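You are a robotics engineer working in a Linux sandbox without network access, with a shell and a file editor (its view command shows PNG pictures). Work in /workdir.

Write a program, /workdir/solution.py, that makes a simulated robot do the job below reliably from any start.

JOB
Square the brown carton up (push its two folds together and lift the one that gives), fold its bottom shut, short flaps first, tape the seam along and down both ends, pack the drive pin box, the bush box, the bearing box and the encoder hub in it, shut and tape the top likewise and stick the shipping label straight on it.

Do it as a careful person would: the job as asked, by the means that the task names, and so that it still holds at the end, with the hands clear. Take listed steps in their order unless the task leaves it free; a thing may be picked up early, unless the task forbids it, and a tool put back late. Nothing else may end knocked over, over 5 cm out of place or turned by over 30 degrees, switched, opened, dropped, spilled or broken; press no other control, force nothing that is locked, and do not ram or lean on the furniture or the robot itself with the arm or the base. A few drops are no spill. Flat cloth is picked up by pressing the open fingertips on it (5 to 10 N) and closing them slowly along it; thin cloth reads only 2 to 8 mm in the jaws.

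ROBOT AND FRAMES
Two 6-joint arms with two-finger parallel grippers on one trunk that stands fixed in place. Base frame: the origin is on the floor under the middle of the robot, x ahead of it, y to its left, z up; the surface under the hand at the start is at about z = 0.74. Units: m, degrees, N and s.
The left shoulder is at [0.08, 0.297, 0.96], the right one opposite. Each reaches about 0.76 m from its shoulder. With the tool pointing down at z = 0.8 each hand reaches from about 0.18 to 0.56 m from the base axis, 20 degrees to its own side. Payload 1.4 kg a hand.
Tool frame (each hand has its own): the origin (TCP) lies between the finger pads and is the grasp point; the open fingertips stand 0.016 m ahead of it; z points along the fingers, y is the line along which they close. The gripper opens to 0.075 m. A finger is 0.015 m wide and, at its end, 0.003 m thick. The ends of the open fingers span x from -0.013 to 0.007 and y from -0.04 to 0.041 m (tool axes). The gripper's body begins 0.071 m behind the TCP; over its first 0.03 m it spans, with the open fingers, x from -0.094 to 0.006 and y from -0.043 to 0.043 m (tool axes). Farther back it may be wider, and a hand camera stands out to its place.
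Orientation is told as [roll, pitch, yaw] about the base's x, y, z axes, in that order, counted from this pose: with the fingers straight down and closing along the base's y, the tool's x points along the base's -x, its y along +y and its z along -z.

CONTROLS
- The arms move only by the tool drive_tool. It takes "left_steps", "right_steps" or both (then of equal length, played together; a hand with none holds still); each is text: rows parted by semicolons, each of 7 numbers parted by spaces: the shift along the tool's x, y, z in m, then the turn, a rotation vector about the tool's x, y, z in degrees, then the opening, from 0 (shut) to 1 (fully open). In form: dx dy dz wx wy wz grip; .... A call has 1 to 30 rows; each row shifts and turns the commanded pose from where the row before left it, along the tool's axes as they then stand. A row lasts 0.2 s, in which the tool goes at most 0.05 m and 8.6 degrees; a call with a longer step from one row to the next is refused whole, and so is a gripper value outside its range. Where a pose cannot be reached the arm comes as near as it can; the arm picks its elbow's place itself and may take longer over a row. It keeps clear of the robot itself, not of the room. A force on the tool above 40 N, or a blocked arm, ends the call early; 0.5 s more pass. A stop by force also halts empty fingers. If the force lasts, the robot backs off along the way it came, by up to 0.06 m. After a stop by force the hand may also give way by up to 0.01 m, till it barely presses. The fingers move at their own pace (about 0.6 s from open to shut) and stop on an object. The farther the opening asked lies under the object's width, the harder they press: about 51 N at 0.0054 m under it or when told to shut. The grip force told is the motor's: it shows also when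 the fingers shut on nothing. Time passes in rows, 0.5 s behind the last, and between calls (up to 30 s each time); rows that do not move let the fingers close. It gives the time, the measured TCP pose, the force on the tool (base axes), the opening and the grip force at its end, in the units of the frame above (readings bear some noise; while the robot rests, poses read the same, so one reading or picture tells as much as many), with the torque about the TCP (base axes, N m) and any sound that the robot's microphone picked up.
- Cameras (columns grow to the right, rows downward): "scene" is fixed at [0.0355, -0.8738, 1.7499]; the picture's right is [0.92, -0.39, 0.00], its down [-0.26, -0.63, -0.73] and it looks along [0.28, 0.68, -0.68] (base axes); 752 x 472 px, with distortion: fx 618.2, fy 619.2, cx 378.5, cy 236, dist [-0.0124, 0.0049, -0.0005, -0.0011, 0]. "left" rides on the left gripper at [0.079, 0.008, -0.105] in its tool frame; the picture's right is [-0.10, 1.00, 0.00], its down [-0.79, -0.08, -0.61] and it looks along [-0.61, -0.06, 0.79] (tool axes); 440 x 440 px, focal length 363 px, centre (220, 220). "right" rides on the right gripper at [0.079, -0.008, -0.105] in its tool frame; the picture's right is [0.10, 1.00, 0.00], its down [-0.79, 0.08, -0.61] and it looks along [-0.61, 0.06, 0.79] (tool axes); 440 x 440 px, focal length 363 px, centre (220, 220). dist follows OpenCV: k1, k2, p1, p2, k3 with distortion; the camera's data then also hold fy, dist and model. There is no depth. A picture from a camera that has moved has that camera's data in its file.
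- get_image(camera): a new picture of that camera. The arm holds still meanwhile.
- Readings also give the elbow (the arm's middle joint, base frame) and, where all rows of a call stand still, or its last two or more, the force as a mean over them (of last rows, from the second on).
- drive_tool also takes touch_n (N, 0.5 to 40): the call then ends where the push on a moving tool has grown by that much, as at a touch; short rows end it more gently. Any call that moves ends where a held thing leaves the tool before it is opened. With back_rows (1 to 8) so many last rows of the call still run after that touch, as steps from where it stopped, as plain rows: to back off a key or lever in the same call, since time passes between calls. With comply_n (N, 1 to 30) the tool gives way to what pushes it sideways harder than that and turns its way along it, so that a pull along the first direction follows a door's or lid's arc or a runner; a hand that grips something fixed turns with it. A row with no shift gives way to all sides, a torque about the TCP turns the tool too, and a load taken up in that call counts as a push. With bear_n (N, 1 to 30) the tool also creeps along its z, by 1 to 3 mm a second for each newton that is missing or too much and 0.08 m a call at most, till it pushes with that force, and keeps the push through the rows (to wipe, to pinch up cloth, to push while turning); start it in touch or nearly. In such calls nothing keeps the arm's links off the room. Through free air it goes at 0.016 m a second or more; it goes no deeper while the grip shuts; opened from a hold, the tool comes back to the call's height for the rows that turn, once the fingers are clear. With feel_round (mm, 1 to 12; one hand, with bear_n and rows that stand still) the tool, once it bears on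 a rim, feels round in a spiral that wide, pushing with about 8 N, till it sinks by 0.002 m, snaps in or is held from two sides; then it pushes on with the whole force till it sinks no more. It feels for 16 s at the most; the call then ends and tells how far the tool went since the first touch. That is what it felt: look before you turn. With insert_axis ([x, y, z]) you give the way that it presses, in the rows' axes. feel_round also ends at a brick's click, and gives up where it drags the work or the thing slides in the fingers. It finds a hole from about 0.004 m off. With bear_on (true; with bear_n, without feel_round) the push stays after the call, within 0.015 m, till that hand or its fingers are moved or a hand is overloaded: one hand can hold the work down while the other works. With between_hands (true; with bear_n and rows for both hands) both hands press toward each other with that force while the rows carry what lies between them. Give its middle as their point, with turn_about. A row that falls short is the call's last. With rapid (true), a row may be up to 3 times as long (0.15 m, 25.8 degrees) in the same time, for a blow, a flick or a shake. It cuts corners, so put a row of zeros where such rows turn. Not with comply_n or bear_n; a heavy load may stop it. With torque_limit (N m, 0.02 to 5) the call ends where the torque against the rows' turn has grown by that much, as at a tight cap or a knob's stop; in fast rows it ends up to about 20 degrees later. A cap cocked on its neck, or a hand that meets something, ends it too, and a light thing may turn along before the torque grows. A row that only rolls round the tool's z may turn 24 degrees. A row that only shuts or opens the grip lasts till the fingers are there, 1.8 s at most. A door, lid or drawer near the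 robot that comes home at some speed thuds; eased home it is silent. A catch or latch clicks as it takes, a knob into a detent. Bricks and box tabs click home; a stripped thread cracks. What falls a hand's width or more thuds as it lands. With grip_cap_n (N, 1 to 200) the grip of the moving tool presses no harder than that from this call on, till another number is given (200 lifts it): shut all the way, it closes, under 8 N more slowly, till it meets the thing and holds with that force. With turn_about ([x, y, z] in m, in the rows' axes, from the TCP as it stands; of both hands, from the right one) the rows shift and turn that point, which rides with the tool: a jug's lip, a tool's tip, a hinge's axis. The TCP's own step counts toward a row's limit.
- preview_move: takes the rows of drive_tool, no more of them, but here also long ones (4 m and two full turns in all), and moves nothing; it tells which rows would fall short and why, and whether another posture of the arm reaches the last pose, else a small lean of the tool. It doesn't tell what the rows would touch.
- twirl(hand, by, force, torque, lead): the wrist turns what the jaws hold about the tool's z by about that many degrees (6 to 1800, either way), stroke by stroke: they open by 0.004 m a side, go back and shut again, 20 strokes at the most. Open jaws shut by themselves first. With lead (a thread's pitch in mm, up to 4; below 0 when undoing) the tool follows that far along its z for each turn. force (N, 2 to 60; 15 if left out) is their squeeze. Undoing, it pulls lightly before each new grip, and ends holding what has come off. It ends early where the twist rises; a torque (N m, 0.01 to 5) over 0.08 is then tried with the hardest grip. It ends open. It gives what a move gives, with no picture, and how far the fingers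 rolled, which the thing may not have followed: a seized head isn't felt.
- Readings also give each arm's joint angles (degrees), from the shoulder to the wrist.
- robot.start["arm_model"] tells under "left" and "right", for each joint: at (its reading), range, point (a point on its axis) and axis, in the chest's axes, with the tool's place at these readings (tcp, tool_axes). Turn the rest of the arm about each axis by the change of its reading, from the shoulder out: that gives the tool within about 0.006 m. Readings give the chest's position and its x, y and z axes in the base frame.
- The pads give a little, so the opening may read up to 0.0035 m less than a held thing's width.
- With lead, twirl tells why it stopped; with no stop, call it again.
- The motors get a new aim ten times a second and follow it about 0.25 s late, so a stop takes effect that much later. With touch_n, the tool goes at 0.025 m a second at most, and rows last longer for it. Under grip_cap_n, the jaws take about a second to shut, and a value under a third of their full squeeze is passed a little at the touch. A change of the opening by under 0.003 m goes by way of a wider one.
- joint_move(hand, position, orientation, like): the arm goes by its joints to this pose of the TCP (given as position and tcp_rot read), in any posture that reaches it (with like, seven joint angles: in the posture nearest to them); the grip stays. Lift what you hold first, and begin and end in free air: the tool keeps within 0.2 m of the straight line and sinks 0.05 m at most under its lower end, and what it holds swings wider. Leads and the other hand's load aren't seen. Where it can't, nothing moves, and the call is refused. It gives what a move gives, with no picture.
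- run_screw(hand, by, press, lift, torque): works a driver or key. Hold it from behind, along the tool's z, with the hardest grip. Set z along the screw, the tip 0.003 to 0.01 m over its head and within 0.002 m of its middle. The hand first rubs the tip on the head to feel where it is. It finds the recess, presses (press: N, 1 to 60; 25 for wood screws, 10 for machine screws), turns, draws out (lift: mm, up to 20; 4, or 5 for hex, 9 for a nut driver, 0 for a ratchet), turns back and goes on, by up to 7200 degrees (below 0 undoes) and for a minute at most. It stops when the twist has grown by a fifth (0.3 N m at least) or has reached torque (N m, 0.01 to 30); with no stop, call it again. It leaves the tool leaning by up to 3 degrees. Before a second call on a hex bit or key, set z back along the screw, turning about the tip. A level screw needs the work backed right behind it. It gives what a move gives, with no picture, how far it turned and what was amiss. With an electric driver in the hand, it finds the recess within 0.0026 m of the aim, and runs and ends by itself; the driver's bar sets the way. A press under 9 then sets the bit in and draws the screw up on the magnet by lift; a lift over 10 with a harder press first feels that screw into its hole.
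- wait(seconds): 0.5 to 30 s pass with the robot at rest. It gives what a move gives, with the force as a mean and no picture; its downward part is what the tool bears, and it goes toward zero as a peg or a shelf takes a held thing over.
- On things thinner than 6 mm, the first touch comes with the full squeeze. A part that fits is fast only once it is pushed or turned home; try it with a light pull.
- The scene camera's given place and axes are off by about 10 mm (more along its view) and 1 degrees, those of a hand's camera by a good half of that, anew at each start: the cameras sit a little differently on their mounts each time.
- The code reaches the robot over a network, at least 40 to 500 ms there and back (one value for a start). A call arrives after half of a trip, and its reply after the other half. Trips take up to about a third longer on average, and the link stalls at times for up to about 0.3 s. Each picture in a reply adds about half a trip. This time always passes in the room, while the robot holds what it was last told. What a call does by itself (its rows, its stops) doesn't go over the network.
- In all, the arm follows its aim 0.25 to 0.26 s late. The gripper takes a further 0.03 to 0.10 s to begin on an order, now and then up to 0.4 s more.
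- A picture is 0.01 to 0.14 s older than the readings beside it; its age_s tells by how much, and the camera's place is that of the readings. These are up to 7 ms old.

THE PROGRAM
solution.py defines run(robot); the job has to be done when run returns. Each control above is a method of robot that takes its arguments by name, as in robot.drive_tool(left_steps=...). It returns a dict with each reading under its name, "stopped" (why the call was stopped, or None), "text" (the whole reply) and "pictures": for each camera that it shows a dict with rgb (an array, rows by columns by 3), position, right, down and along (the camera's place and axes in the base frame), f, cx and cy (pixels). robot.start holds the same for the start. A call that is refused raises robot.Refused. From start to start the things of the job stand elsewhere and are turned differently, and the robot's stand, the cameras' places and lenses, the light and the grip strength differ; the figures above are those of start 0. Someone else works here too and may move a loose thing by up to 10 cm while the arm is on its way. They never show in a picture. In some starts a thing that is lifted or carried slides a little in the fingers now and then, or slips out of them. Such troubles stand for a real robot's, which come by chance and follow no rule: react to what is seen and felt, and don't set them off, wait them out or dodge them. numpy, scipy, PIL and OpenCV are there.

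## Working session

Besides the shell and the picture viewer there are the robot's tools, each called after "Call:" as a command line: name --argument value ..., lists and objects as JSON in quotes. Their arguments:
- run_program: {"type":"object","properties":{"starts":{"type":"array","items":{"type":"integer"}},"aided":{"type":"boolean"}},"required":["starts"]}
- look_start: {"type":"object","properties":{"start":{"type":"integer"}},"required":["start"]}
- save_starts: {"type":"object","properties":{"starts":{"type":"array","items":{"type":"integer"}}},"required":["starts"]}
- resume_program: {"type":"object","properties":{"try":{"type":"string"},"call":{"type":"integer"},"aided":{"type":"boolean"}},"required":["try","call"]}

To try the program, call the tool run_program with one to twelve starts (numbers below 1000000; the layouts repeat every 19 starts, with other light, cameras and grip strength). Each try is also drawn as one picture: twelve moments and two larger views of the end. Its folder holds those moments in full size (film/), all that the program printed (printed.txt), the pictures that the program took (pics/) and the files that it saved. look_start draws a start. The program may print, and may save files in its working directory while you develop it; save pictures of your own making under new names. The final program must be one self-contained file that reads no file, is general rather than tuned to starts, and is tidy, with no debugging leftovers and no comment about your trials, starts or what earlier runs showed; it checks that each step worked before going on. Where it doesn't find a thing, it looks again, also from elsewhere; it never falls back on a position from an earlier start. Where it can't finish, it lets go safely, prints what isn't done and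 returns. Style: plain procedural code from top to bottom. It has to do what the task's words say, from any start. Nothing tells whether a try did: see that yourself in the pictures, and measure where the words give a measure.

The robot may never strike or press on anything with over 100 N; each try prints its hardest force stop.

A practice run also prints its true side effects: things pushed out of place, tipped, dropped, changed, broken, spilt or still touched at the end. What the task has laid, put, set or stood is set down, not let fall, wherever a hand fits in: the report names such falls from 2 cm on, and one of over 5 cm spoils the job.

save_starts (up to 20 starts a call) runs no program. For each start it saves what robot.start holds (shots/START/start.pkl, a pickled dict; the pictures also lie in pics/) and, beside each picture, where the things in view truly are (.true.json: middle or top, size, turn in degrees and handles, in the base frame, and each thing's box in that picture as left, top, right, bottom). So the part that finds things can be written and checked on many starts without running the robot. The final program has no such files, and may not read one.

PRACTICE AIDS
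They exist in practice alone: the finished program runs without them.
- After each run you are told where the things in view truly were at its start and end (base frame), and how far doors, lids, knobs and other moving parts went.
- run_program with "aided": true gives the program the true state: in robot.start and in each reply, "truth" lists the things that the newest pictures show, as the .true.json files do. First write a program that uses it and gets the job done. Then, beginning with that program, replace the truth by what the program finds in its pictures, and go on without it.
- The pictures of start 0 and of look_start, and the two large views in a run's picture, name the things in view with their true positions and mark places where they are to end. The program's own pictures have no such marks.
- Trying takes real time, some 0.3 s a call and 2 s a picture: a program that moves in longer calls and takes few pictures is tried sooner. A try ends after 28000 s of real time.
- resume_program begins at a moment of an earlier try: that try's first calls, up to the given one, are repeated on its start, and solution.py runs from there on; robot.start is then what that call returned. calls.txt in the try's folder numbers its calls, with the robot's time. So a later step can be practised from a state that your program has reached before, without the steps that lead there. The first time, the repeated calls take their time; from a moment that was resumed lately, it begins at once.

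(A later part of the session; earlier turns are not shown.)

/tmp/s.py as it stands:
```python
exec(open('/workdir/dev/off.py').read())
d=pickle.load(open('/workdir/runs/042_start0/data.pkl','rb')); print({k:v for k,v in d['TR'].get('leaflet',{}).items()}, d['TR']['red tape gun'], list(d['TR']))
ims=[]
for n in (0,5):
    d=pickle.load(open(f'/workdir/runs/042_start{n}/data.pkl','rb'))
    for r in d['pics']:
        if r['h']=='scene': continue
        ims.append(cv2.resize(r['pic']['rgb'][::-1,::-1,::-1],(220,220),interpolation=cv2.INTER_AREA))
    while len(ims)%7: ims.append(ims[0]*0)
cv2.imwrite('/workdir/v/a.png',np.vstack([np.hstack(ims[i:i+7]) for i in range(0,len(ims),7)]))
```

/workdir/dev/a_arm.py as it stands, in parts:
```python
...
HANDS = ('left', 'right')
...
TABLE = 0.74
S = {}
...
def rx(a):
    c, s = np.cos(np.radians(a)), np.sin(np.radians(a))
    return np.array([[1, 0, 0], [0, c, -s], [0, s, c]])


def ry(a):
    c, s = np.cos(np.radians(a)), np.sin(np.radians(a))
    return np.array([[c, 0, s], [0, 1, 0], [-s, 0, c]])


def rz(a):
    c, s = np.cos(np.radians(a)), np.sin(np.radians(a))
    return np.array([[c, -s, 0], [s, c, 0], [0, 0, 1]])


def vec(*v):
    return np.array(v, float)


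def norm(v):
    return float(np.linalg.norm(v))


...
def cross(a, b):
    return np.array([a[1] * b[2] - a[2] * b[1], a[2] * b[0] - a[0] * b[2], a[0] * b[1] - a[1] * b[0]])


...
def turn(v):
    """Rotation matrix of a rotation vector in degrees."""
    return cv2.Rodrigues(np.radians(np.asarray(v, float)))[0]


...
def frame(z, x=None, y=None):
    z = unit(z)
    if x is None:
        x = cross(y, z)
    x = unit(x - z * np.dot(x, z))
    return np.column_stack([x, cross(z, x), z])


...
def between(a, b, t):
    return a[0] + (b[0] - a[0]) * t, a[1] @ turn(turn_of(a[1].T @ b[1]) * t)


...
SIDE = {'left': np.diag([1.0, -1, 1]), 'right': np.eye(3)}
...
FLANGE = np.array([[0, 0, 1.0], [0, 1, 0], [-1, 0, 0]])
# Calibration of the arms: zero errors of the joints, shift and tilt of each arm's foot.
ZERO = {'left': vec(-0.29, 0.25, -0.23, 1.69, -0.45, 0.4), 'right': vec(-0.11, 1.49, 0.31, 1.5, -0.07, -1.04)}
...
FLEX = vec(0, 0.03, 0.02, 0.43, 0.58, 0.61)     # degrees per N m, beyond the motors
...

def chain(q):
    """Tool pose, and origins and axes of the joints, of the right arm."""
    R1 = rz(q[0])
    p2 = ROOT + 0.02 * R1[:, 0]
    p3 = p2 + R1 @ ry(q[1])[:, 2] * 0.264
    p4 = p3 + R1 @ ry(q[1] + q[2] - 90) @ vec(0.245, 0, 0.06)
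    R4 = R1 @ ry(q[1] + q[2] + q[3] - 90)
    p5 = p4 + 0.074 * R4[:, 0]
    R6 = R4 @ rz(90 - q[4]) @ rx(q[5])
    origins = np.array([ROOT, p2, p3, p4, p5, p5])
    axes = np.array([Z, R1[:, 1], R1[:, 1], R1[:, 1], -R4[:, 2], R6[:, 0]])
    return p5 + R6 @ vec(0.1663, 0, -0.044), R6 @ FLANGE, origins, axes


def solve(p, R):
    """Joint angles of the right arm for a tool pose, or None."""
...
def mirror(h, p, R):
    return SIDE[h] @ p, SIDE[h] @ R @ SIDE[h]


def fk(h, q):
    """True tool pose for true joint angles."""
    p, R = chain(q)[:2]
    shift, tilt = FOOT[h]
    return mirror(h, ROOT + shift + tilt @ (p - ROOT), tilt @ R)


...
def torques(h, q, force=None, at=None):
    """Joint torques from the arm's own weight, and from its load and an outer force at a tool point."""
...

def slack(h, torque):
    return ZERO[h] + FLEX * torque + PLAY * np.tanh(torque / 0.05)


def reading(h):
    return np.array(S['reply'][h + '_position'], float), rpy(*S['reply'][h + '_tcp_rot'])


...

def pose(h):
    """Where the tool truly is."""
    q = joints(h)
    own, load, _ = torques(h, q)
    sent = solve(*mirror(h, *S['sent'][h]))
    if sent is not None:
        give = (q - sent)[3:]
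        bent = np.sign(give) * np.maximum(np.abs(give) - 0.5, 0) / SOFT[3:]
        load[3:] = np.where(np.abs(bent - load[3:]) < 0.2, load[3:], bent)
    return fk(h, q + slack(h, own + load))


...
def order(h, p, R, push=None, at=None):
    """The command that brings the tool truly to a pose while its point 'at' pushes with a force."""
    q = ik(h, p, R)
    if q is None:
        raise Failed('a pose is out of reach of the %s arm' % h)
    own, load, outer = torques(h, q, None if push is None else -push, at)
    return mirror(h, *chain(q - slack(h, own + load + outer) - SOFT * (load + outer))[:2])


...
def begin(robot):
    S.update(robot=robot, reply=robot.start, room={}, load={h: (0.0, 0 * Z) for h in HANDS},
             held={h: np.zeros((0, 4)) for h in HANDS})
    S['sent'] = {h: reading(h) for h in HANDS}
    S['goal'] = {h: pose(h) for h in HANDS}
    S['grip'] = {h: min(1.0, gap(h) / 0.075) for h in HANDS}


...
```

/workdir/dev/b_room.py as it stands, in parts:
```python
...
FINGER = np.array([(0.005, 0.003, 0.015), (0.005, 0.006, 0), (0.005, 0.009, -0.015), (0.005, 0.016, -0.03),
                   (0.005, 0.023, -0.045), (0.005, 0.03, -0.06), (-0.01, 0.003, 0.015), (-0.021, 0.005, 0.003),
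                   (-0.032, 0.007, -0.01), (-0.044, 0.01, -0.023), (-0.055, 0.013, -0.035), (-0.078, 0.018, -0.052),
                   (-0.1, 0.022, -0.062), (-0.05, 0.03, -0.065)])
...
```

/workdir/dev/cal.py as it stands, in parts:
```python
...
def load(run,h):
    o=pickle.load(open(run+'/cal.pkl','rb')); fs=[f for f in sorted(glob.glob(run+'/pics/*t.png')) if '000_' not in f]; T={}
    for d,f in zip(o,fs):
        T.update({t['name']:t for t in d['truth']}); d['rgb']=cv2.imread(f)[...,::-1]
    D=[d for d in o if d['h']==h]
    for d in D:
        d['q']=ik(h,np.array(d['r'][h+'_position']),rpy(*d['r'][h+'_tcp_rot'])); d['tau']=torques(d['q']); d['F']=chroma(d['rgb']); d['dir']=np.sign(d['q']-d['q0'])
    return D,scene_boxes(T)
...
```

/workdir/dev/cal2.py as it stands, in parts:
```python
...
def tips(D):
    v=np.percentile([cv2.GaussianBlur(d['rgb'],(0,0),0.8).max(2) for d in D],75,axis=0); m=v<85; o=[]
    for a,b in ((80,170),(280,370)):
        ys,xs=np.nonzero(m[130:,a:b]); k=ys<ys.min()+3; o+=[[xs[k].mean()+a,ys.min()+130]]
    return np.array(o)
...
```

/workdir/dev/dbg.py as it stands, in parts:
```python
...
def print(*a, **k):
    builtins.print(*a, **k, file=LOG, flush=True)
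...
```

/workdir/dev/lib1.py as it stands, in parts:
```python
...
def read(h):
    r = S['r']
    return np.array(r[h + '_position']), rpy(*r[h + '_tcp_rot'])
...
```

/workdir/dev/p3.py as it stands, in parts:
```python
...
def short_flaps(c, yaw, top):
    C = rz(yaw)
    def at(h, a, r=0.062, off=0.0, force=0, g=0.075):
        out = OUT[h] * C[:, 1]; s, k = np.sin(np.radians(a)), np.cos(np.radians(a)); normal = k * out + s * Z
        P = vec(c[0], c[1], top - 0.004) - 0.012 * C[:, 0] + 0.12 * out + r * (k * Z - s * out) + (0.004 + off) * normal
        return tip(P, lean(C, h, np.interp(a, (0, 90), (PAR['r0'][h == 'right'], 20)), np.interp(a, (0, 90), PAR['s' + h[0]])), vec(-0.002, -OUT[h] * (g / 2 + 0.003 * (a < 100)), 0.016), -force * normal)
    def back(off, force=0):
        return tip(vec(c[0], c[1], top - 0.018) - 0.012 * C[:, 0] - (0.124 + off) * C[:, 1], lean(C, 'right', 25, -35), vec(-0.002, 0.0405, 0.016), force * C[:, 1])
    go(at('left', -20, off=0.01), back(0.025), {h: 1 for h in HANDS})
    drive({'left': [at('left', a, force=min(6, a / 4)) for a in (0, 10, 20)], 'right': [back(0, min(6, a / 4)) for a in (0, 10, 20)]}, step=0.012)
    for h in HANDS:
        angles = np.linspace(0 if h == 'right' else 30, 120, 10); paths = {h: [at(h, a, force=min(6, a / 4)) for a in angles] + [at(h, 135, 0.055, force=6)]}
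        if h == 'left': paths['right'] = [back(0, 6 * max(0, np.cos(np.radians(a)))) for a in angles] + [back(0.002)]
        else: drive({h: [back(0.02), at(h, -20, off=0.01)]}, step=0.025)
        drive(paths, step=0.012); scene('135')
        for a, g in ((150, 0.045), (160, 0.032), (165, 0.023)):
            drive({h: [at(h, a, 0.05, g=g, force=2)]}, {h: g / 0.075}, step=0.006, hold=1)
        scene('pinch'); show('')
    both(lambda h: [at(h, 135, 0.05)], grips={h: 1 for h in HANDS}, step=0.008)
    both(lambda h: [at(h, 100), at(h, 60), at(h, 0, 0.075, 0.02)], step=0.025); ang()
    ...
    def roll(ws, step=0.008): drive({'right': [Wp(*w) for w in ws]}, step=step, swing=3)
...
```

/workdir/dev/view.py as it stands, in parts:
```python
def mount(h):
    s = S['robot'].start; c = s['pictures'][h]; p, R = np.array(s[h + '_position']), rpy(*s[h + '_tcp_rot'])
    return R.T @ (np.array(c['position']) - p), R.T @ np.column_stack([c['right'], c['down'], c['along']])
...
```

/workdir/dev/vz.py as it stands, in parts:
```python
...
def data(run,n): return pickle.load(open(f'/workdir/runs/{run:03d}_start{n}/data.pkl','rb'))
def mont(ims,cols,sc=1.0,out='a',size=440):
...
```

View /workdir/v/a.png

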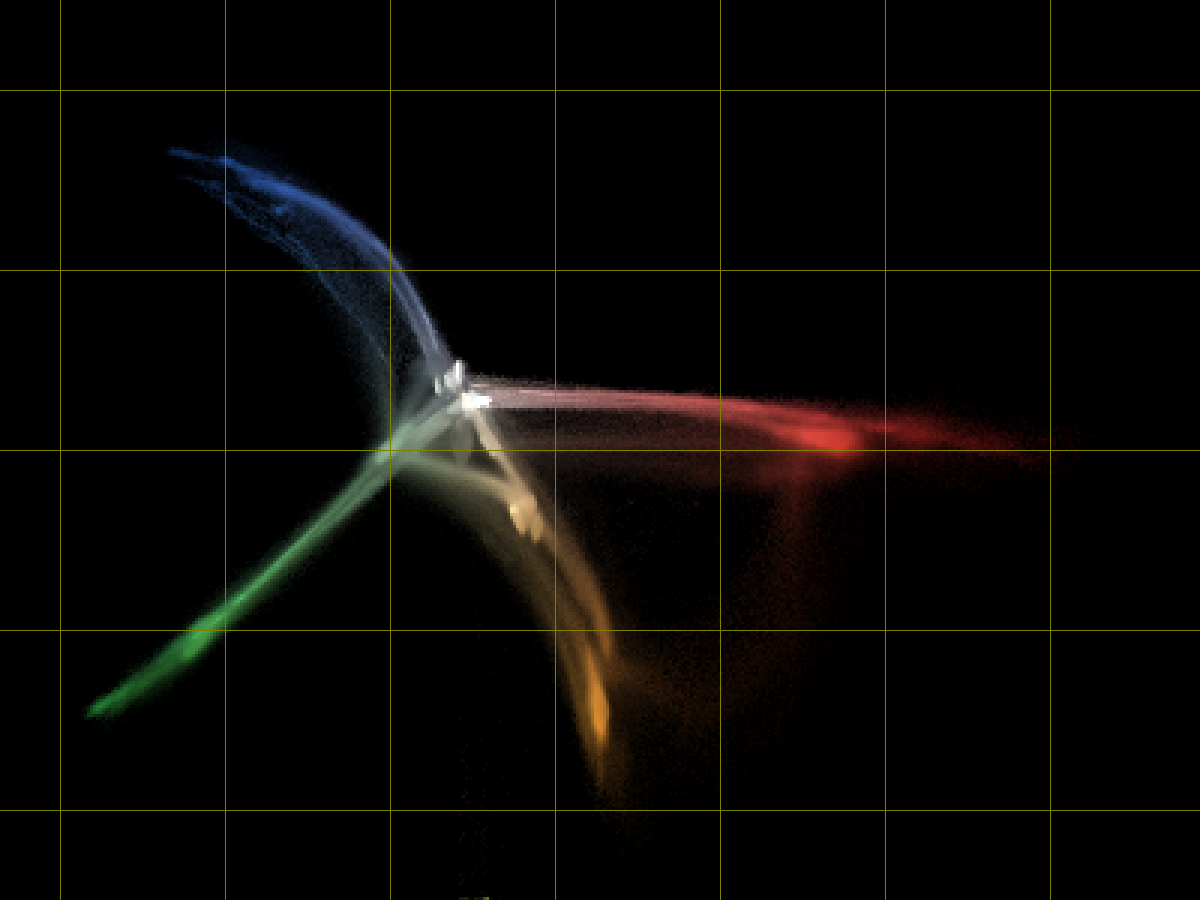

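```bash
cd /workdir; python3 - <<'P'
s=open('dev/a_arm.py').read()
a=s.index("# Calibration of the arms"); b=s.index("FLEX =")
s=s[:a]+'''# What calibration finds: the zero errors of the joints, the shift and tilt of each arm's foot, each camera's mount.
ZERO, FOOT, MOUNT = {}, {}, {}
'''+s[b:]
s=s.replace('''def chain(q):''','''def set_errors(h, e):
    """e: joint zeros (degrees), shift (mm) and tilt of the foot, shift and turn of the camera."""
    s = SIDE[h][1, 1]
    ZERO[h] = e[:6]
    FOOT[h] = e[6:9] / 1000, rx(e[9]) @ ry(e[10])
    MOUNT[h] = (vec(0.079, -0.008 * s, -0.105) + e[11:14] / 1000,
                frame(vec(-0.609, 0.06 * s, 0.791), x=vec(0.097 * s, 0.995, 0)) @ turn(e[14:17]))


def chain(q):''')
s=s.replace('''def slack(h, torque):
    return ZERO[h] + FLEX''','''def slack(torque):
    return FLEX''')
s=s.replace('''def pose(h):
    """Where the tool truly is."""
''','''def bent_joints(h):
    """Joint angles with what the links yield under the present load."""
''').replace("    return fk(h, q + slack(h, own + load))\n",'''    return q + slack(own + load)


def pose(h):
    """Where the tool truly is."""
    return fk(h, bent_joints(h) + ZERO[h])
''').replace("q - slack(h, own + load + outer) -","q - ZERO[h] - slack(own + load + outer) -")
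s=s.replace("    S['sent'] = {h: reading(h) for h in HANDS}\n","    for h in HANDS:\n        set_errors(h, np.zeros(17))\n    S['sent'] = {h: reading(h) for h in HANDS}\n")
open('dev/a_arm.py','w').write(s)
P
cat > dev/d_see.py <<'P'


# ---------------------------------------------------------------- seeing
# Colours are told by log(red / green) and log(green / blue), counted from those of the table.

SHADES = [('table', 0, 0), ('table', -0.1, 0.09), ('brown', 0.41, 0.18), ('brown', 0.5, 0.3), ('orange', 0.62, 0.55),
          ('orange', 0.62, 0.85), ('red', 0.85, -0.08), ('red', 1.4, 0), ('blue', 0, -0.55), ('blue', -0.4, -0.75),
          ('green', -0.4, 0.36), ('grey', 0.21, -0.17), ('grey', 0.21, -0.05)]
COLOURS = ['table', 'brown', 'orange', 'red', 'blue', 'green', 'grey', 'dark', 'hand']
TIPS = np.array([(0.0056, -0.039, 0.0166), (0.0056, 0.039, 0.0166)])
CUBE = np.array([(x, y, z) for x in (-1, 1) for y in (-1, 1) for z in (-1, 1)])


def camera(view):
    """Place and axes (right, down, along) of the camera that took a view."""
    h = view['hand']
    p, R = fk(h, view['joints'] + ZERO[h])
    return p + R @ MOUNT[h][0], R @ MOUNT[h][1]


def to_pixels(view, points, eye, axes):
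    c = (points - eye) @ axes
    return c[..., :2] / np.maximum(c[..., 2:], 0.01) * view['f'] + view['centre']


def project(view, points):
    return to_pixels(view, points, *camera(view))


def rays(view, pixels):
    return np.column_stack([(pixels - view['centre']) / view['f'], np.ones(len(pixels))])


def on_level(view, pixels, z):
    """Where the rays through these pixels meet a level plane."""
    eye, axes = camera(view)
    d = rays(view, pixels) @ axes.T
    return eye + d * (z - eye[2]) / np.minimum(d[:, 2:], -0.05)


def fill(image, pixels, value, rim=0):
    hull = cv2.convexHull(np.clip(pixels, -3000, 3000).round().astype(np.int32))
    cv2.fillConvexPoly(image, hull, value)
    if rim:
        cv2.polylines(image, [hull], True, value, 2 * rim)


def sort_colours(view):
    """Gives each pixel of a view its colour's number, and its brightness against the table's."""
    smooth = cv2.GaussianBlur(view['rgb'], (0, 0), 0.8)
    logs = np.log(smooth + 6)
    a, b = logs[..., 0] - logs[..., 1], logs[..., 1] - logs[..., 2]
    table = (np.abs(a + 0.28) < 0.18) & (np.abs(b - 0.17) < 0.17) & (smooth[..., 1] > 60)
    known = S['table'][view['hand']]
    if table.sum() > 8000 or not known:
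        known.append([np.median(c[table]) for c in (a, b, smooth[..., 1])])
    a0, b0, bright = np.median(known, axis=0)
    table &= np.hypot(a - a0, b - b0) < 0.08
    view['light'] = smooth.max(axis=2) / (np.median(smooth[..., 1][table]) if table.sum() > 2000 else bright)
    nearest = np.argmin([(a - a0 - sa) ** 2 + (b - b0 - sb) ** 2 for _, sa, sb in SHADES], axis=0)
    colour = np.array([COLOURS.index(s[0]) for s in SHADES], np.uint8)[nearest]
    colour[view['light'] < np.where(colour == COLOURS.index('grey'), 0.6, 0.3)] = COLOURS.index('dark')
    jaw = np.vstack([FINGER, FINGER * (1, 0, 1)]) + view['gap'] / 2 * Y
    for part in (jaw, jaw * (1, -1, 1), CUBE * (0.053, 0.09, 0.012) + (-0.047, 0, -0.08)):
        fill(colour, to_pixels(view, part, *MOUNT[view['hand']]), COLOURS.index('hand'), 5)
    view.update(colour=colour, outlines={})


def mask(view, *colours):
    return np.isin(view['colour'], [COLOURS.index(c) for c in colours])


def sample(image, pixels, how=cv2.INTER_LINEAR):
    return cv2.remap(image, np.asarray(pixels, np.float32), None, how, borderMode=cv2.BORDER_REPLICATE)


def outline(view, colour):
    """Points (u, v, and the outward normal) where a colour borders on the table; for white, also on what is dark."""
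    if colour not in view['outlines']:
        if colour == 'white':
            inside, outside = mask(view, 'grey') & (view['light'] > 1.15), mask(view, 'table', 'dark')
        else:
            inside, outside = mask(view, colour), mask(view, 'table')
        inside = cv2.morphologyEx(inside.astype(np.uint8), cv2.MORPH_OPEN, np.ones((3, 3)))
        contours = cv2.findContours(inside, cv2.RETR_EXTERNAL, cv2.CHAIN_APPROX_NONE)[0]
        p = np.vstack([np.zeros((1, 2))] + [c[::4, 0] for c in contours if len(c) > 30])
        soft = cv2.GaussianBlur(inside.astype(np.float32), (0, 0), 2.5)
        n = -sample(np.dstack(np.gradient(soft)[::-1]), p[None])[0]
        n = n / (np.linalg.norm(n, axis=1, keepdims=True) + 1e-9)
        along = p[:, None] + np.arange(-3, 6)[:, None] * n[:, None]
        good = sample(outside.astype(np.uint8), along[:, -2:], cv2.INTER_NEAREST).all(axis=1)
        good &= (along > 2).all(axis=(1, 2)) & (along < len(inside) - 3).all(axis=(1, 2))
        profile = sample(view['rgb'], along)
        if colour == 'white':
            profile = profile.mean(axis=2, keepdims=True)
        else:
            profile = profile - profile.mean(axis=2, keepdims=True)
        step = profile[:, :1] - profile[:, -1:]
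        share = np.clip(((profile - profile[:, -1:]) * step).sum(2) / ((step ** 2).sum(2) + 1e-6), 0, 1)
        view['outlines'][colour] = np.hstack([p + (share.sum(1)[:, None] - 3.5) * n, n])[good]
    return view['outlines'][colour]


def silhouette(view, pieces):
    """Points (u, v, normal) round a set of convex pieces as a view shows them, and the two corners that each lies between."""
    eye, axes = camera(view)
    found, hulls, first = [np.zeros((0, 7))], [], 0
    for k, piece in enumerate(pieces):
        if ((piece - eye) @ axes[:, 2]).min() > 0.02:
            uv = to_pixels(view, piece, eye, axes)
            a = cv2.convexHull(uv.astype(np.float32), returnPoints=False)[:, 0]
            b = np.roll(a, -1)
            length = np.linalg.norm(uv[b] - uv[a], axis=1) + 1e-9
            normal = (uv[b] - uv[a])[:, ::-1] * (1, -1) / length[:, None]
            count = np.clip(length / 4, 1, 200).astype(int)
            i = np.repeat(np.arange(len(a)), count)
            t = (np.arange(len(i)) - np.repeat(np.cumsum(count) - count, count) + 0.5) / count[i]
            found.append(np.column_stack([uv[a[i]] + t[:, None] * (uv[b] - uv[a])[i], normal[i], first + a[i], first + b[i], 0 * i + k]))
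            hulls.append((k, normal, (uv[a] * normal).sum(1)))
        first += len(piece)
    found = np.vstack(found)
    found = found[(np.abs(found[:, :2] - view['centre']) < 300).all(axis=1)]
    for k, normal, reach in hulls:
        found = found[(found[:, 6] == k) | ((found[:, :2] @ normal.T - reach).max(axis=1) > -0.5)]
    return found


def pair_up(view, shape, reach):
    """For the seen outline points within reach of a shape's: their rays, and the numbers of the corners of their edge."""
    pairs, first = [np.zeros((0, 5))], 0
    for colour, pieces in shape.items():
        seen = outline(view, colour)
        model = silhouette(view, pieces) if len(seen) else []
        if len(model):
            d = cdist(seen[:, :2], model[:, :2]) + 1000 * (seen[:, 2:] @ model[:, 2:4].T < 0.8)
            pairs.append(np.hstack([rays(view, seen[:, :2]), first + model[d.argmin(axis=1), 4:6]])[d.min(axis=1) < reach])
        first += sum(len(piece) for piece in pieces)
    return np.vstack(pairs)


def misses(view, eye, axes, shape, pairs):
    """Pixels by which paired outline points miss their edges."""
    corners = (np.vstack([piece for pieces in shape.values() for piece in pieces]) - eye) @ axes
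    lines = np.cross(corners[pairs[:, 3].astype(int)], corners[pairs[:, 4].astype(int)])
    return view['f'] * (lines * pairs[:, :3]).sum(1) / (np.hypot(lines[:, 0], lines[:, 1]) + 1e-12)


def improve(residuals, x, guess, spread, scale):
    """One robust Gauss-Newton step; 'guess' and 'spread' tell what was known before."""
    r = residuals(x)
    J = np.column_stack([(residuals(x + 1e-3 * d) - r) / 1e-3 for d in np.diag(spread)])
    w = 1 / (1 + (r / scale) ** 2) / (4 + scale ** 2)
    return x - spread * np.linalg.solve((J.T * w) @ J + np.eye(len(x)), (J.T * w) @ r + (x - guess) / spread)


def block(middle, axes, half):
    return middle + CUBE * half @ axes.T


def drum(middle, axes, radius, half):
    a = np.radians(np.arange(0, 360, 15))
    return middle + np.array([(radius * np.cos(t), radius * np.sin(t), z) for t in a for z in (-half, half)]) @ axes.T


def find_tips(h, views):
    """Pixels of the two open fingertips."""
    bright = cv2.resize(np.max([v['light'] for v in views], axis=0), None, fx=4, fy=4)
    seen = []
    for u, v in to_pixels(views[0], TIPS, *MOUNT[h]):
        left, top = max(0, int(4 * (u - 60))), int(4 * (v - 60))
        patch = bright[top:top + 560, left:left + 480]
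        dark = patch < (np.percentile(patch, 5) + np.percentile(patch[:200], 30)) / 2
        _, parts, stats, _ = cv2.connectedComponentsWithStats(dark.astype(np.uint8))
        rows, columns = np.nonzero(parts == 1 + stats[1:, cv2.CC_STAT_AREA].argmax())
        seen.append(vec(left + columns[rows < rows.min() + 12].mean() + 0.5, top + rows.min()) / 4 - 0.5)
    return np.array(seen)
P
cat > dev/off.py <<'P'
import numpy as np, os, itertools, pickle, glob, time, json
for f in ('a_arm','b_room','d_see','truth','vz'): exec(open('/workdir/dev/%s.py'%f).read())
def reset():
    S.update(room={},load={h:(0,Z) for h in HANDS},held={h:np.zeros((0,4)) for h in HANDS},table={h:[] for h in HANDS})
    for h in HANDS: set_errors(h,np.zeros(17))
reset()
np.set_printoptions(precision=3, suppress=True, linewidth=170)
def load42(n):
    reset(); d=data(42,n); V=[]
    for p in d['pics']:
        h=p['h']; c=p['pic']
        if h=='scene': continue
        R=np.column_stack([c['right'],c['down'],c['along']])@MOUNT[h][1].T; q=solve(*mirror(h,c['position']-R@MOUNT[h][0],R))
        V.append(dict(hand=h,tag=p['tag'],rgb=c['rgb'].astype(np.float32),joints=q+slack(torques(h,q)[0]),f=c['f'],centre=vec(c['cx'],c['cy'])-0.5,gap=0.075)); sort_colours(V[-1])
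    return V,d['TR']
PAL=np.array([(60,120,80),(200,150,90),(255,130,0),(255,0,0),(0,0,255),(0,255,0),(220,220,220),(0,0,0),(90,0,90)],np.uint8)
def draw(v,shapes=(),cols=(),k=2):
    im=cv2.resize(v['rgb'].astype(np.uint8),None,fx=k,fy=k,interpolation=cv2.INTER_CUBIC)
    for c in cols:
        for p in outline(v,c): cv2.circle(im,tuple(((p[:2]+.5)*k-.5).round().astype(int)),1,(255,0,255),-1)
    for s in shapes:
        for c,pieces in s.items():
            for p in silhouette(v,pieces): cv2.circle(im,tuple(((p[:2]+.5)*k-.5).round().astype(int)),1,(255,255,0),-1)
    return im
P
OMP_NUM_THREADS=1 timeout 100 python3 - <<'P'
exec(open('dev/off.py').read())
ims=[]
for n,ks in ((0,(1,7,8)),(4,(0,2,7))):
    V,T=load42(n)
    for k in ks: ims+=[draw(V[k],cols=('brown','orange','red','blue','green','white')),PAL[V[k]['colour']]]
mont(ims,4,1.0)
P
```

```text
(no output)
```

View /workdir/v/a.png

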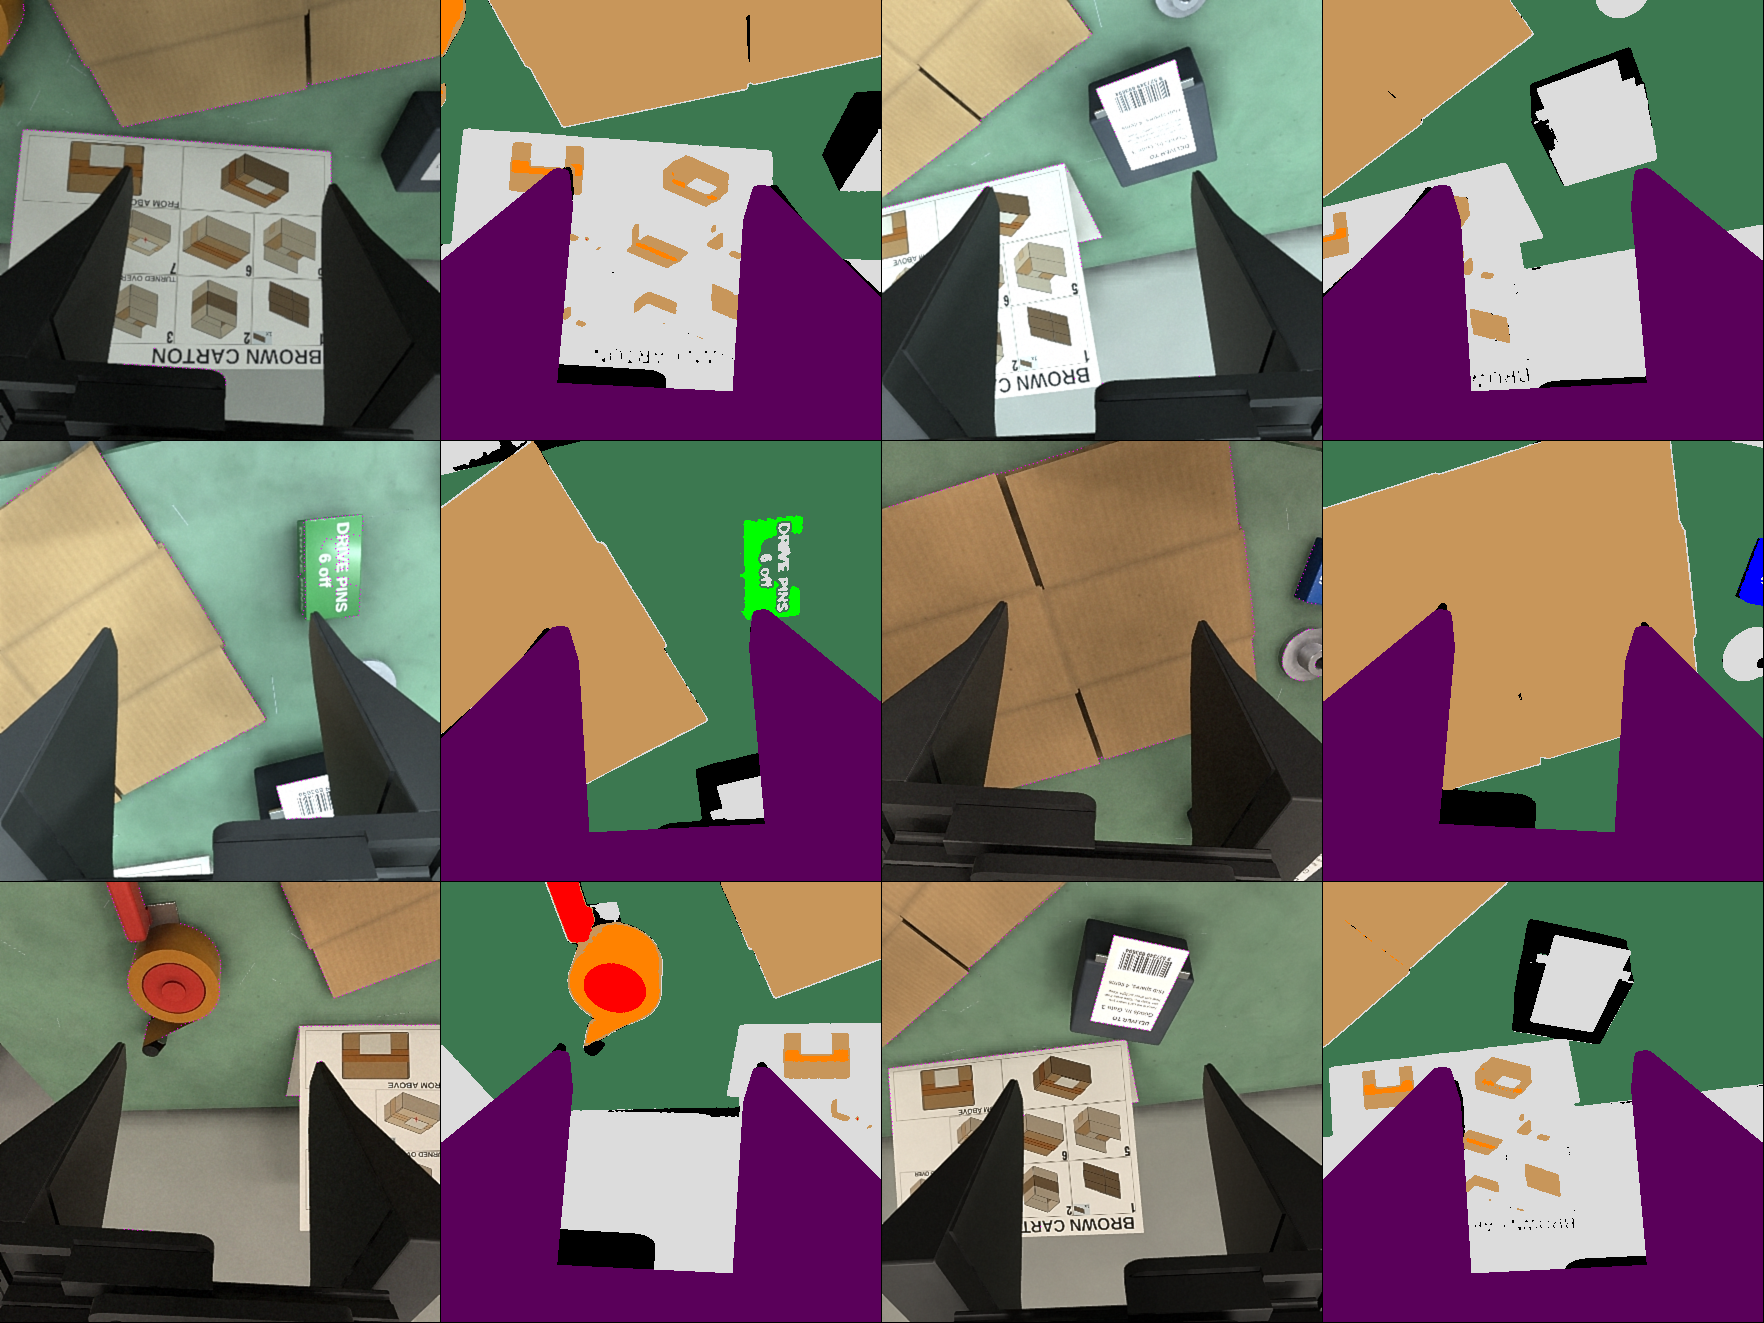

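```bash
cd /workdir; sed -i 's/CUBE \* (0.053, 0.09, 0.012) + (-0.047, 0, -0.08)/CUBE * (0.056, 0.09, 0.012) + (-0.044, 0, -0.078)/' dev/d_see.py
cat > dev/e_things.py <<'P'


# ---------------------------------------------------------------- the things
# A thing's place is (x, y, yaw); its shape is a set of convex pieces for each of its colours.

PARTS = {'drive pin box': ('green', vec(0.075, 0.042, 0.03)), 'bush box': ('red', vec(0.075, 0.05, 0.03)),
         'bearing box': ('blue', vec(0.052, 0.052, 0.02)), 'encoder hub': ('grey', vec(0.054, 0.054, 0.026))}
G = dict(inset=0.003, long=0.1365, short=0.135, over=0.0, roll=0.053, rx=0.035, ry=0.008, rh=0.024, rz=0.0, hx=-0.09, hl=0.063, hy=-0.019, hw=0.01, hh=0.016, hz=0.0, hub=0.005, boss=0.012, ll=0.057, lw=0.038)


def placed(at, z):
    return vec(at[0], at[1], TABLE + z), rz(at[2])


def flat_shape(at):
    """The flat carton: its place is the middle of the long wall that lies on the table."""
    o, C = placed(at, 0)
    pieces = []
    for y0, z0, y1, z1 in ((0.12, 0, -0.12, 0), (-0.12, 0, -0.29, 0.0065), (0.12, 0.004, -0.05, 0.0105), (-0.05, 0.0105, -0.29, 0.0105)):
        for reach, inset in ((0.0505, G['over']), (G['long'] if z0 == z1 else G['short'], G['inset'])):
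            pieces.append(o + np.array([(x, y, z + t) for x in (-reach, reach) for t in (0, 0.0035)
                                        for y, z in ((y0 - inset, z0), (y1 + inset, z1))]) @ C.T)
    return {'brown': pieces}


def shape_of(name, at):
    if name == 'flat':
        return flat_shape(at)
    if name == 'gun':
        o, C = placed(at, 0.029)
        return {'orange': [drum(o + C @ vec(G['rx'], G['ry'], G['rz']), C, G['roll'], G['rh'])],
                'red': [block(o + C @ vec(G['hx'], G['hy'], G['hz']), C, (G['hl'], G['hw'], G['hh']))]}
    if name == 'label':
        return {'white': [block(*placed(at, 0.075), (G['ll'], G['lw'], 0.0001))]}
    colour, size = PARTS[name]
    if name == 'encoder hub':
        return {colour: [drum(*placed(at, G['hub'] / 2), 0.027, G['hub'] / 2), drum(*placed(at, 0.013), G['boss'], 0.013)]}
    return {colour: [block(*placed(at, size[2] / 2), size / 2)]}
P
cat >> dev/off.py <<'P'
exec(open('/workdir/dev/e_things.py').read())
def true_things(T):
    o={n:vec(*T[n]['centre'][:2],T[n]['yaw']) for n in PARTS if n in T}
    for n,k,a in (('flat','brown carton',90),('gun','red tape gun',0),('label','shipping label',90)):
        if k in T: o[n]=vec(*T[k]['centre'][:2],T[k]['yaw']+a)
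    return o
P
cat > dev/c1.py <<'P'
exec(open('/workdir/dev/off.py').read())
import sys
SP=vec(2,2,2,2,2,2,8,8,8,1.5,1.5,6,6,6,.6,.6,.6)
def adjust(V,things,tspread,geo=(),reaches=(50,30,15,8,4,4,3)):
    names=list(things); tips={h:find_tips(h,[v for v in V if v['hand']==h]) for h in HANDS}
    guess=np.concatenate([np.zeros(34),*things.values(),[G[k] for k in geo]]); spread=np.concatenate([SP,SP,*[tspread]*len(names),[0.003]*len(geo)]); x=guess
    def setx(x):
        for i,h in enumerate(HANDS): set_errors(h,x[17*i:17*i+17])
        for k,g in zip(geo,x[len(x)-len(geo):]): G[k]=g
        return [shape_of(n,x[34+3*i:37+3*i]) for i,n in enumerate(names)]
    for reach in reaches:
        sh=setx(x); P=[[(i,p) for i,s in enumerate(sh) for p in [pair_up(v,s,reach)] if len(p)>4] for v in V]
        def res(x,split=False):
            sh=setx(x); r=[[misses(v,*c,sh[i],p) for i,p in Pv] for v,Pv in zip(V,P) for c in [camera(v)]]
            if split: return r
            return np.concatenate([a for b in r for a in b]+[np.tile((to_pixels(V[0],TIPS,*MOUNT[h])-tips[h]).ravel(),8) for h in HANDS])
        x=improve(res,x,guess,spread,reach/4)
    r=res(x,True); return x,r,P,names
if __name__=='__main__':
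  ims=[]; geo=list(G); G0=dict(G); out=[]
  for n in range(10):
    V,T=load42(n); th=true_things(T); t=time.time(); G.update(G0)
    x,r,P,names=adjust(V,th,vec(.0005,.0005,.4),geo); out.append(x[-len(geo):])
    for i in (0,1): print(n,'lr'[i],x[17*i:17*i+17].round(1))
    print('   rms',' '.join('%.1f/%d'%(np.sqrt(np.mean(np.concatenate(a)**2)),sum(map(len,a))) for a in r if a),'t%.0f'%(time.time()-t))
    if n==2: mont([draw(V[k],[shape_of(nm,x[34+3*i:37+3*i]) for i,nm in enumerate(names)],('brown','orange','red','blue','green','white','grey')) for k in (0,2,3,5,7,8)],3,1.35)
  print({k:'%.1f+-%.1f'%(m*1000,s*1000) for k,m,s in zip(geo,np.mean(out,0),np.std(out,0))})
P
OMP_NUM_THREADS=1 timeout 500 python3 dev/c1.py
```

```text
0 l [ 0.  -1.   0.9  2.8  0.7  0.4 18.2  3.7 -3.3 -0.6 -0.2 -1.2  4.1  1.   0.   0.1 -0.2]
0 r [-0.7  0.2 -0.5  0.1 -1.7  2.   0.4  2.1 -1.8 -0.2 -0.6 -1.9 -4.  -1.   0.1 -0.4 -0.3]
   rms 0.3/116 0.2/108 0.4/87 0.4/177 0.9/20 0.9/169 0.6/122 0.4/104 0.6/152 0.3/73 0.8/195 0.3/93 0.2/63 t3
1 l [ -0.6  -0.7  -0.1  -3.2  -2.2  -1.2 -11.3  -0.2   2.9  -0.8   0.1  -0.5   1.7   1.7  -0.3   0.    0.3]
1 r [-0.3 -0.5  0.6 -0.6 -1.   0.5 -2.1 -2.5 -7.   0.2 -1.6  1.8  5.7  2.7  0.1  0.  -0.1]
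   rms 0.6/178 0.4/122 0.4/95 0.3/253 0.8/54 0.6/168 1.1/32 0.6/110 0.5/274 0.6/159 0.6/248 0.7/92 0.2/45 t3
2 l [ 0.4 -1.5  0.9 -1.8  2.   2.3 -1.7  1.7  2.3 -0.6  0.3 -5.4 -5.7  5.  -0.1 -0.6 -0.4]
2 r [ -0.4  -0.9   0.8  -3.   -1.5  -5.7 -11.6   1.5  -6.4   0.3  -1.4  -3.7  -0.8  10.6  -0.2  -0.2  -0.1]
   rms 0.7/178 1.0/102 0.3/89 0.3/225 0.6/62 0.5/106 0.6/63 1.1/101 0.6/268 0.5/229 0.9/147 0.7/46 1.1/58 t3
3 l [ 0.1 -1.7 -0.4 -0.6  0.5  2.  -5.   0.7  3.  -0.6  1.2  0.9 -1.2 -2.8 -1.2 -0.1 -0.3]
3 r [-0.4  1.2 -1.1  1.9 -3.3  3.2  3.6 -7.6 -2.7 -0.6 -1.2 -5.6  0.3  2.8  0.6 -0.2 -0.4]
   rms 0.6/96 0.5/176 0.5/149 0.4/111 0.5/58 0.9/79 0.7/187 0.6/170 0.7/170 0.4/139 0.5/96 0.5/58 0.4/44 t3
4 l [ 0.5 -2.7  0.8 -3.   1.3  3.  -9.   0.7  4.8 -1.4  1.2  5.6 -1.5  0.2 -0.2 -0.6 -0.3]
4 r [ -0.3  -0.2  -0.4  -2.8  -1.6   0.4 -12.1  -2.9  -7.2   0.2  -1.1  -1.5   0.5  -3.7  -0.1  -0.3  -0.6]
   rms 0.6/177 0.7/142 0.5/117 0.5/148 0.7/86 0.5/98 0.5/104 0.7/114 1.0/235 0.8/169 0.9/209 0.4/45 0.5/54 t3
5 l [-0.2 -1.1  0.2  1.8 -0.3  0.6  6.7  2.8 -3.1 -1.  -0.3  1.1 -1.8 -4.1 -0.4 -0.4 -0.4]
5 r [ 0.1  0.6 -1.2  1.6 -0.2 -1.6 -1.4  0.6 -8.5  0.  -1.6 -1.7 -1.3 -4.3 -0.1 -0.   0.2]
   rms 0.5/195 0.8/118 0.4/131 0.4/88 0.4/132 0.3/35 1.0/101 0.8/117 1.0/129 0.7/164 1.1/147 0.6/60 0.4/65 t3
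6 l [ 0.  -0.5  0.6  2.4  0.6 -0.5 14.1  4.4  3.9 -1.6 -0.4 -0.3  3.9 -4.6  0.4 -1.  -0.5]
6 r [ -0.5   1.7  -1.   -1.1  -2.5  -0.8  -4.2  -3.7  -2.9   0.   -1.7 -10.4  -3.5   7.8   0.8   0.1   0.1]
   rms 0.4/202 0.7/151 0.5/135 0.4/122 0.4/134 0.7/79 0.9/75 0.8/158 0.8/173 0.6/149 0.7/134 0.5/48 0.4/82 t3
7 l [ 0.2 -0.4  0.1 -1.   0.3 -1.4 -0.1  3.7  0.7 -0.3 -0.1  1.8 -5.  -0.6  0.2 -0.2 -0.2]
7 r [-0.1  0.6 -1.   0.1 -2.9 -3.5 -1.8 -2.6 -4.7  0.  -0.8 -4.6 -3.4 -0.7 -0.5 -0.5 -0.1]
   rms 0.6/128 0.6/96 0.5/62 0.3/107 0.6/68 0.7/123 0.6/64 0.9/129 0.8/238 0.6/60 0.7/152 0.3/50 0.5/66 t3
8 l [ 0.3  0.5 -0.3  0.3  0.1  0.3  4.4 -3.3 -3.5  0.6 -0.7 -3.9 -0.5 -0.7  0.1 -0.4  0.2]
8 r [  0.1   0.8   0.3   0.8   1.1   1.1   6.9   0.2   0.4  -0.1  -1.3   5.3   0.7 -10.1   0.4   0.2   0.1]
   rms 0.5/164 0.9/109 0.3/140 0.3/115 0.3/162 1.0/88 0.6/84 0.4/147 0.9/222 0.6/156 1.4/159 0.3/102 0.6/87 t3
9 l [ 1.2 -0.2 -1.4  3.9  3.1  2.5 12.5  0.9 -1.9 -0.8  0.1  6.8 -4.2  0.7  0.1 -1.3 -0.5]
9 r [  0.2   1.8  -2.9   0.2  -0.6  -0.2 -10.7  -5.   -2.8   0.   -1.2   6.1   2.5  -4.6   0.8  -0.1   0. ]
   rms 0.4/155 0.7/156 0.4/181 0.7/79 0.5/96 1.0/16 0.9/98 0.7/192 0.8/160 0.7/123 1.1/118 0.6/56 t3
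{'inset': '3.4+-0.8', 'long': '136.7+-0.5', 'short': '132.9+-0.5', 'over': '-0.6+-0.9', 'roll': '53.7+-0.3', 'rx': '37.1+-1.0', 'ry': '9.8+-0.7', 'rh': '24.9+-0.7', 'rz': '1.1+-0.6', 'hx': '-88.1+-0.9', 'hl': '63.6+-0.9', 'hy': '-17.1+-0.9', 'hw': '9.6+-0.5', 'hh': '15.2+-1.1', 'hz': '-0.4+-0.6', 'hub': '7.7+-0.5', 'boss': '12.4+-0.4', 'll': '57.4+-0.6', 'lw': '38.5+-0.5'}
```

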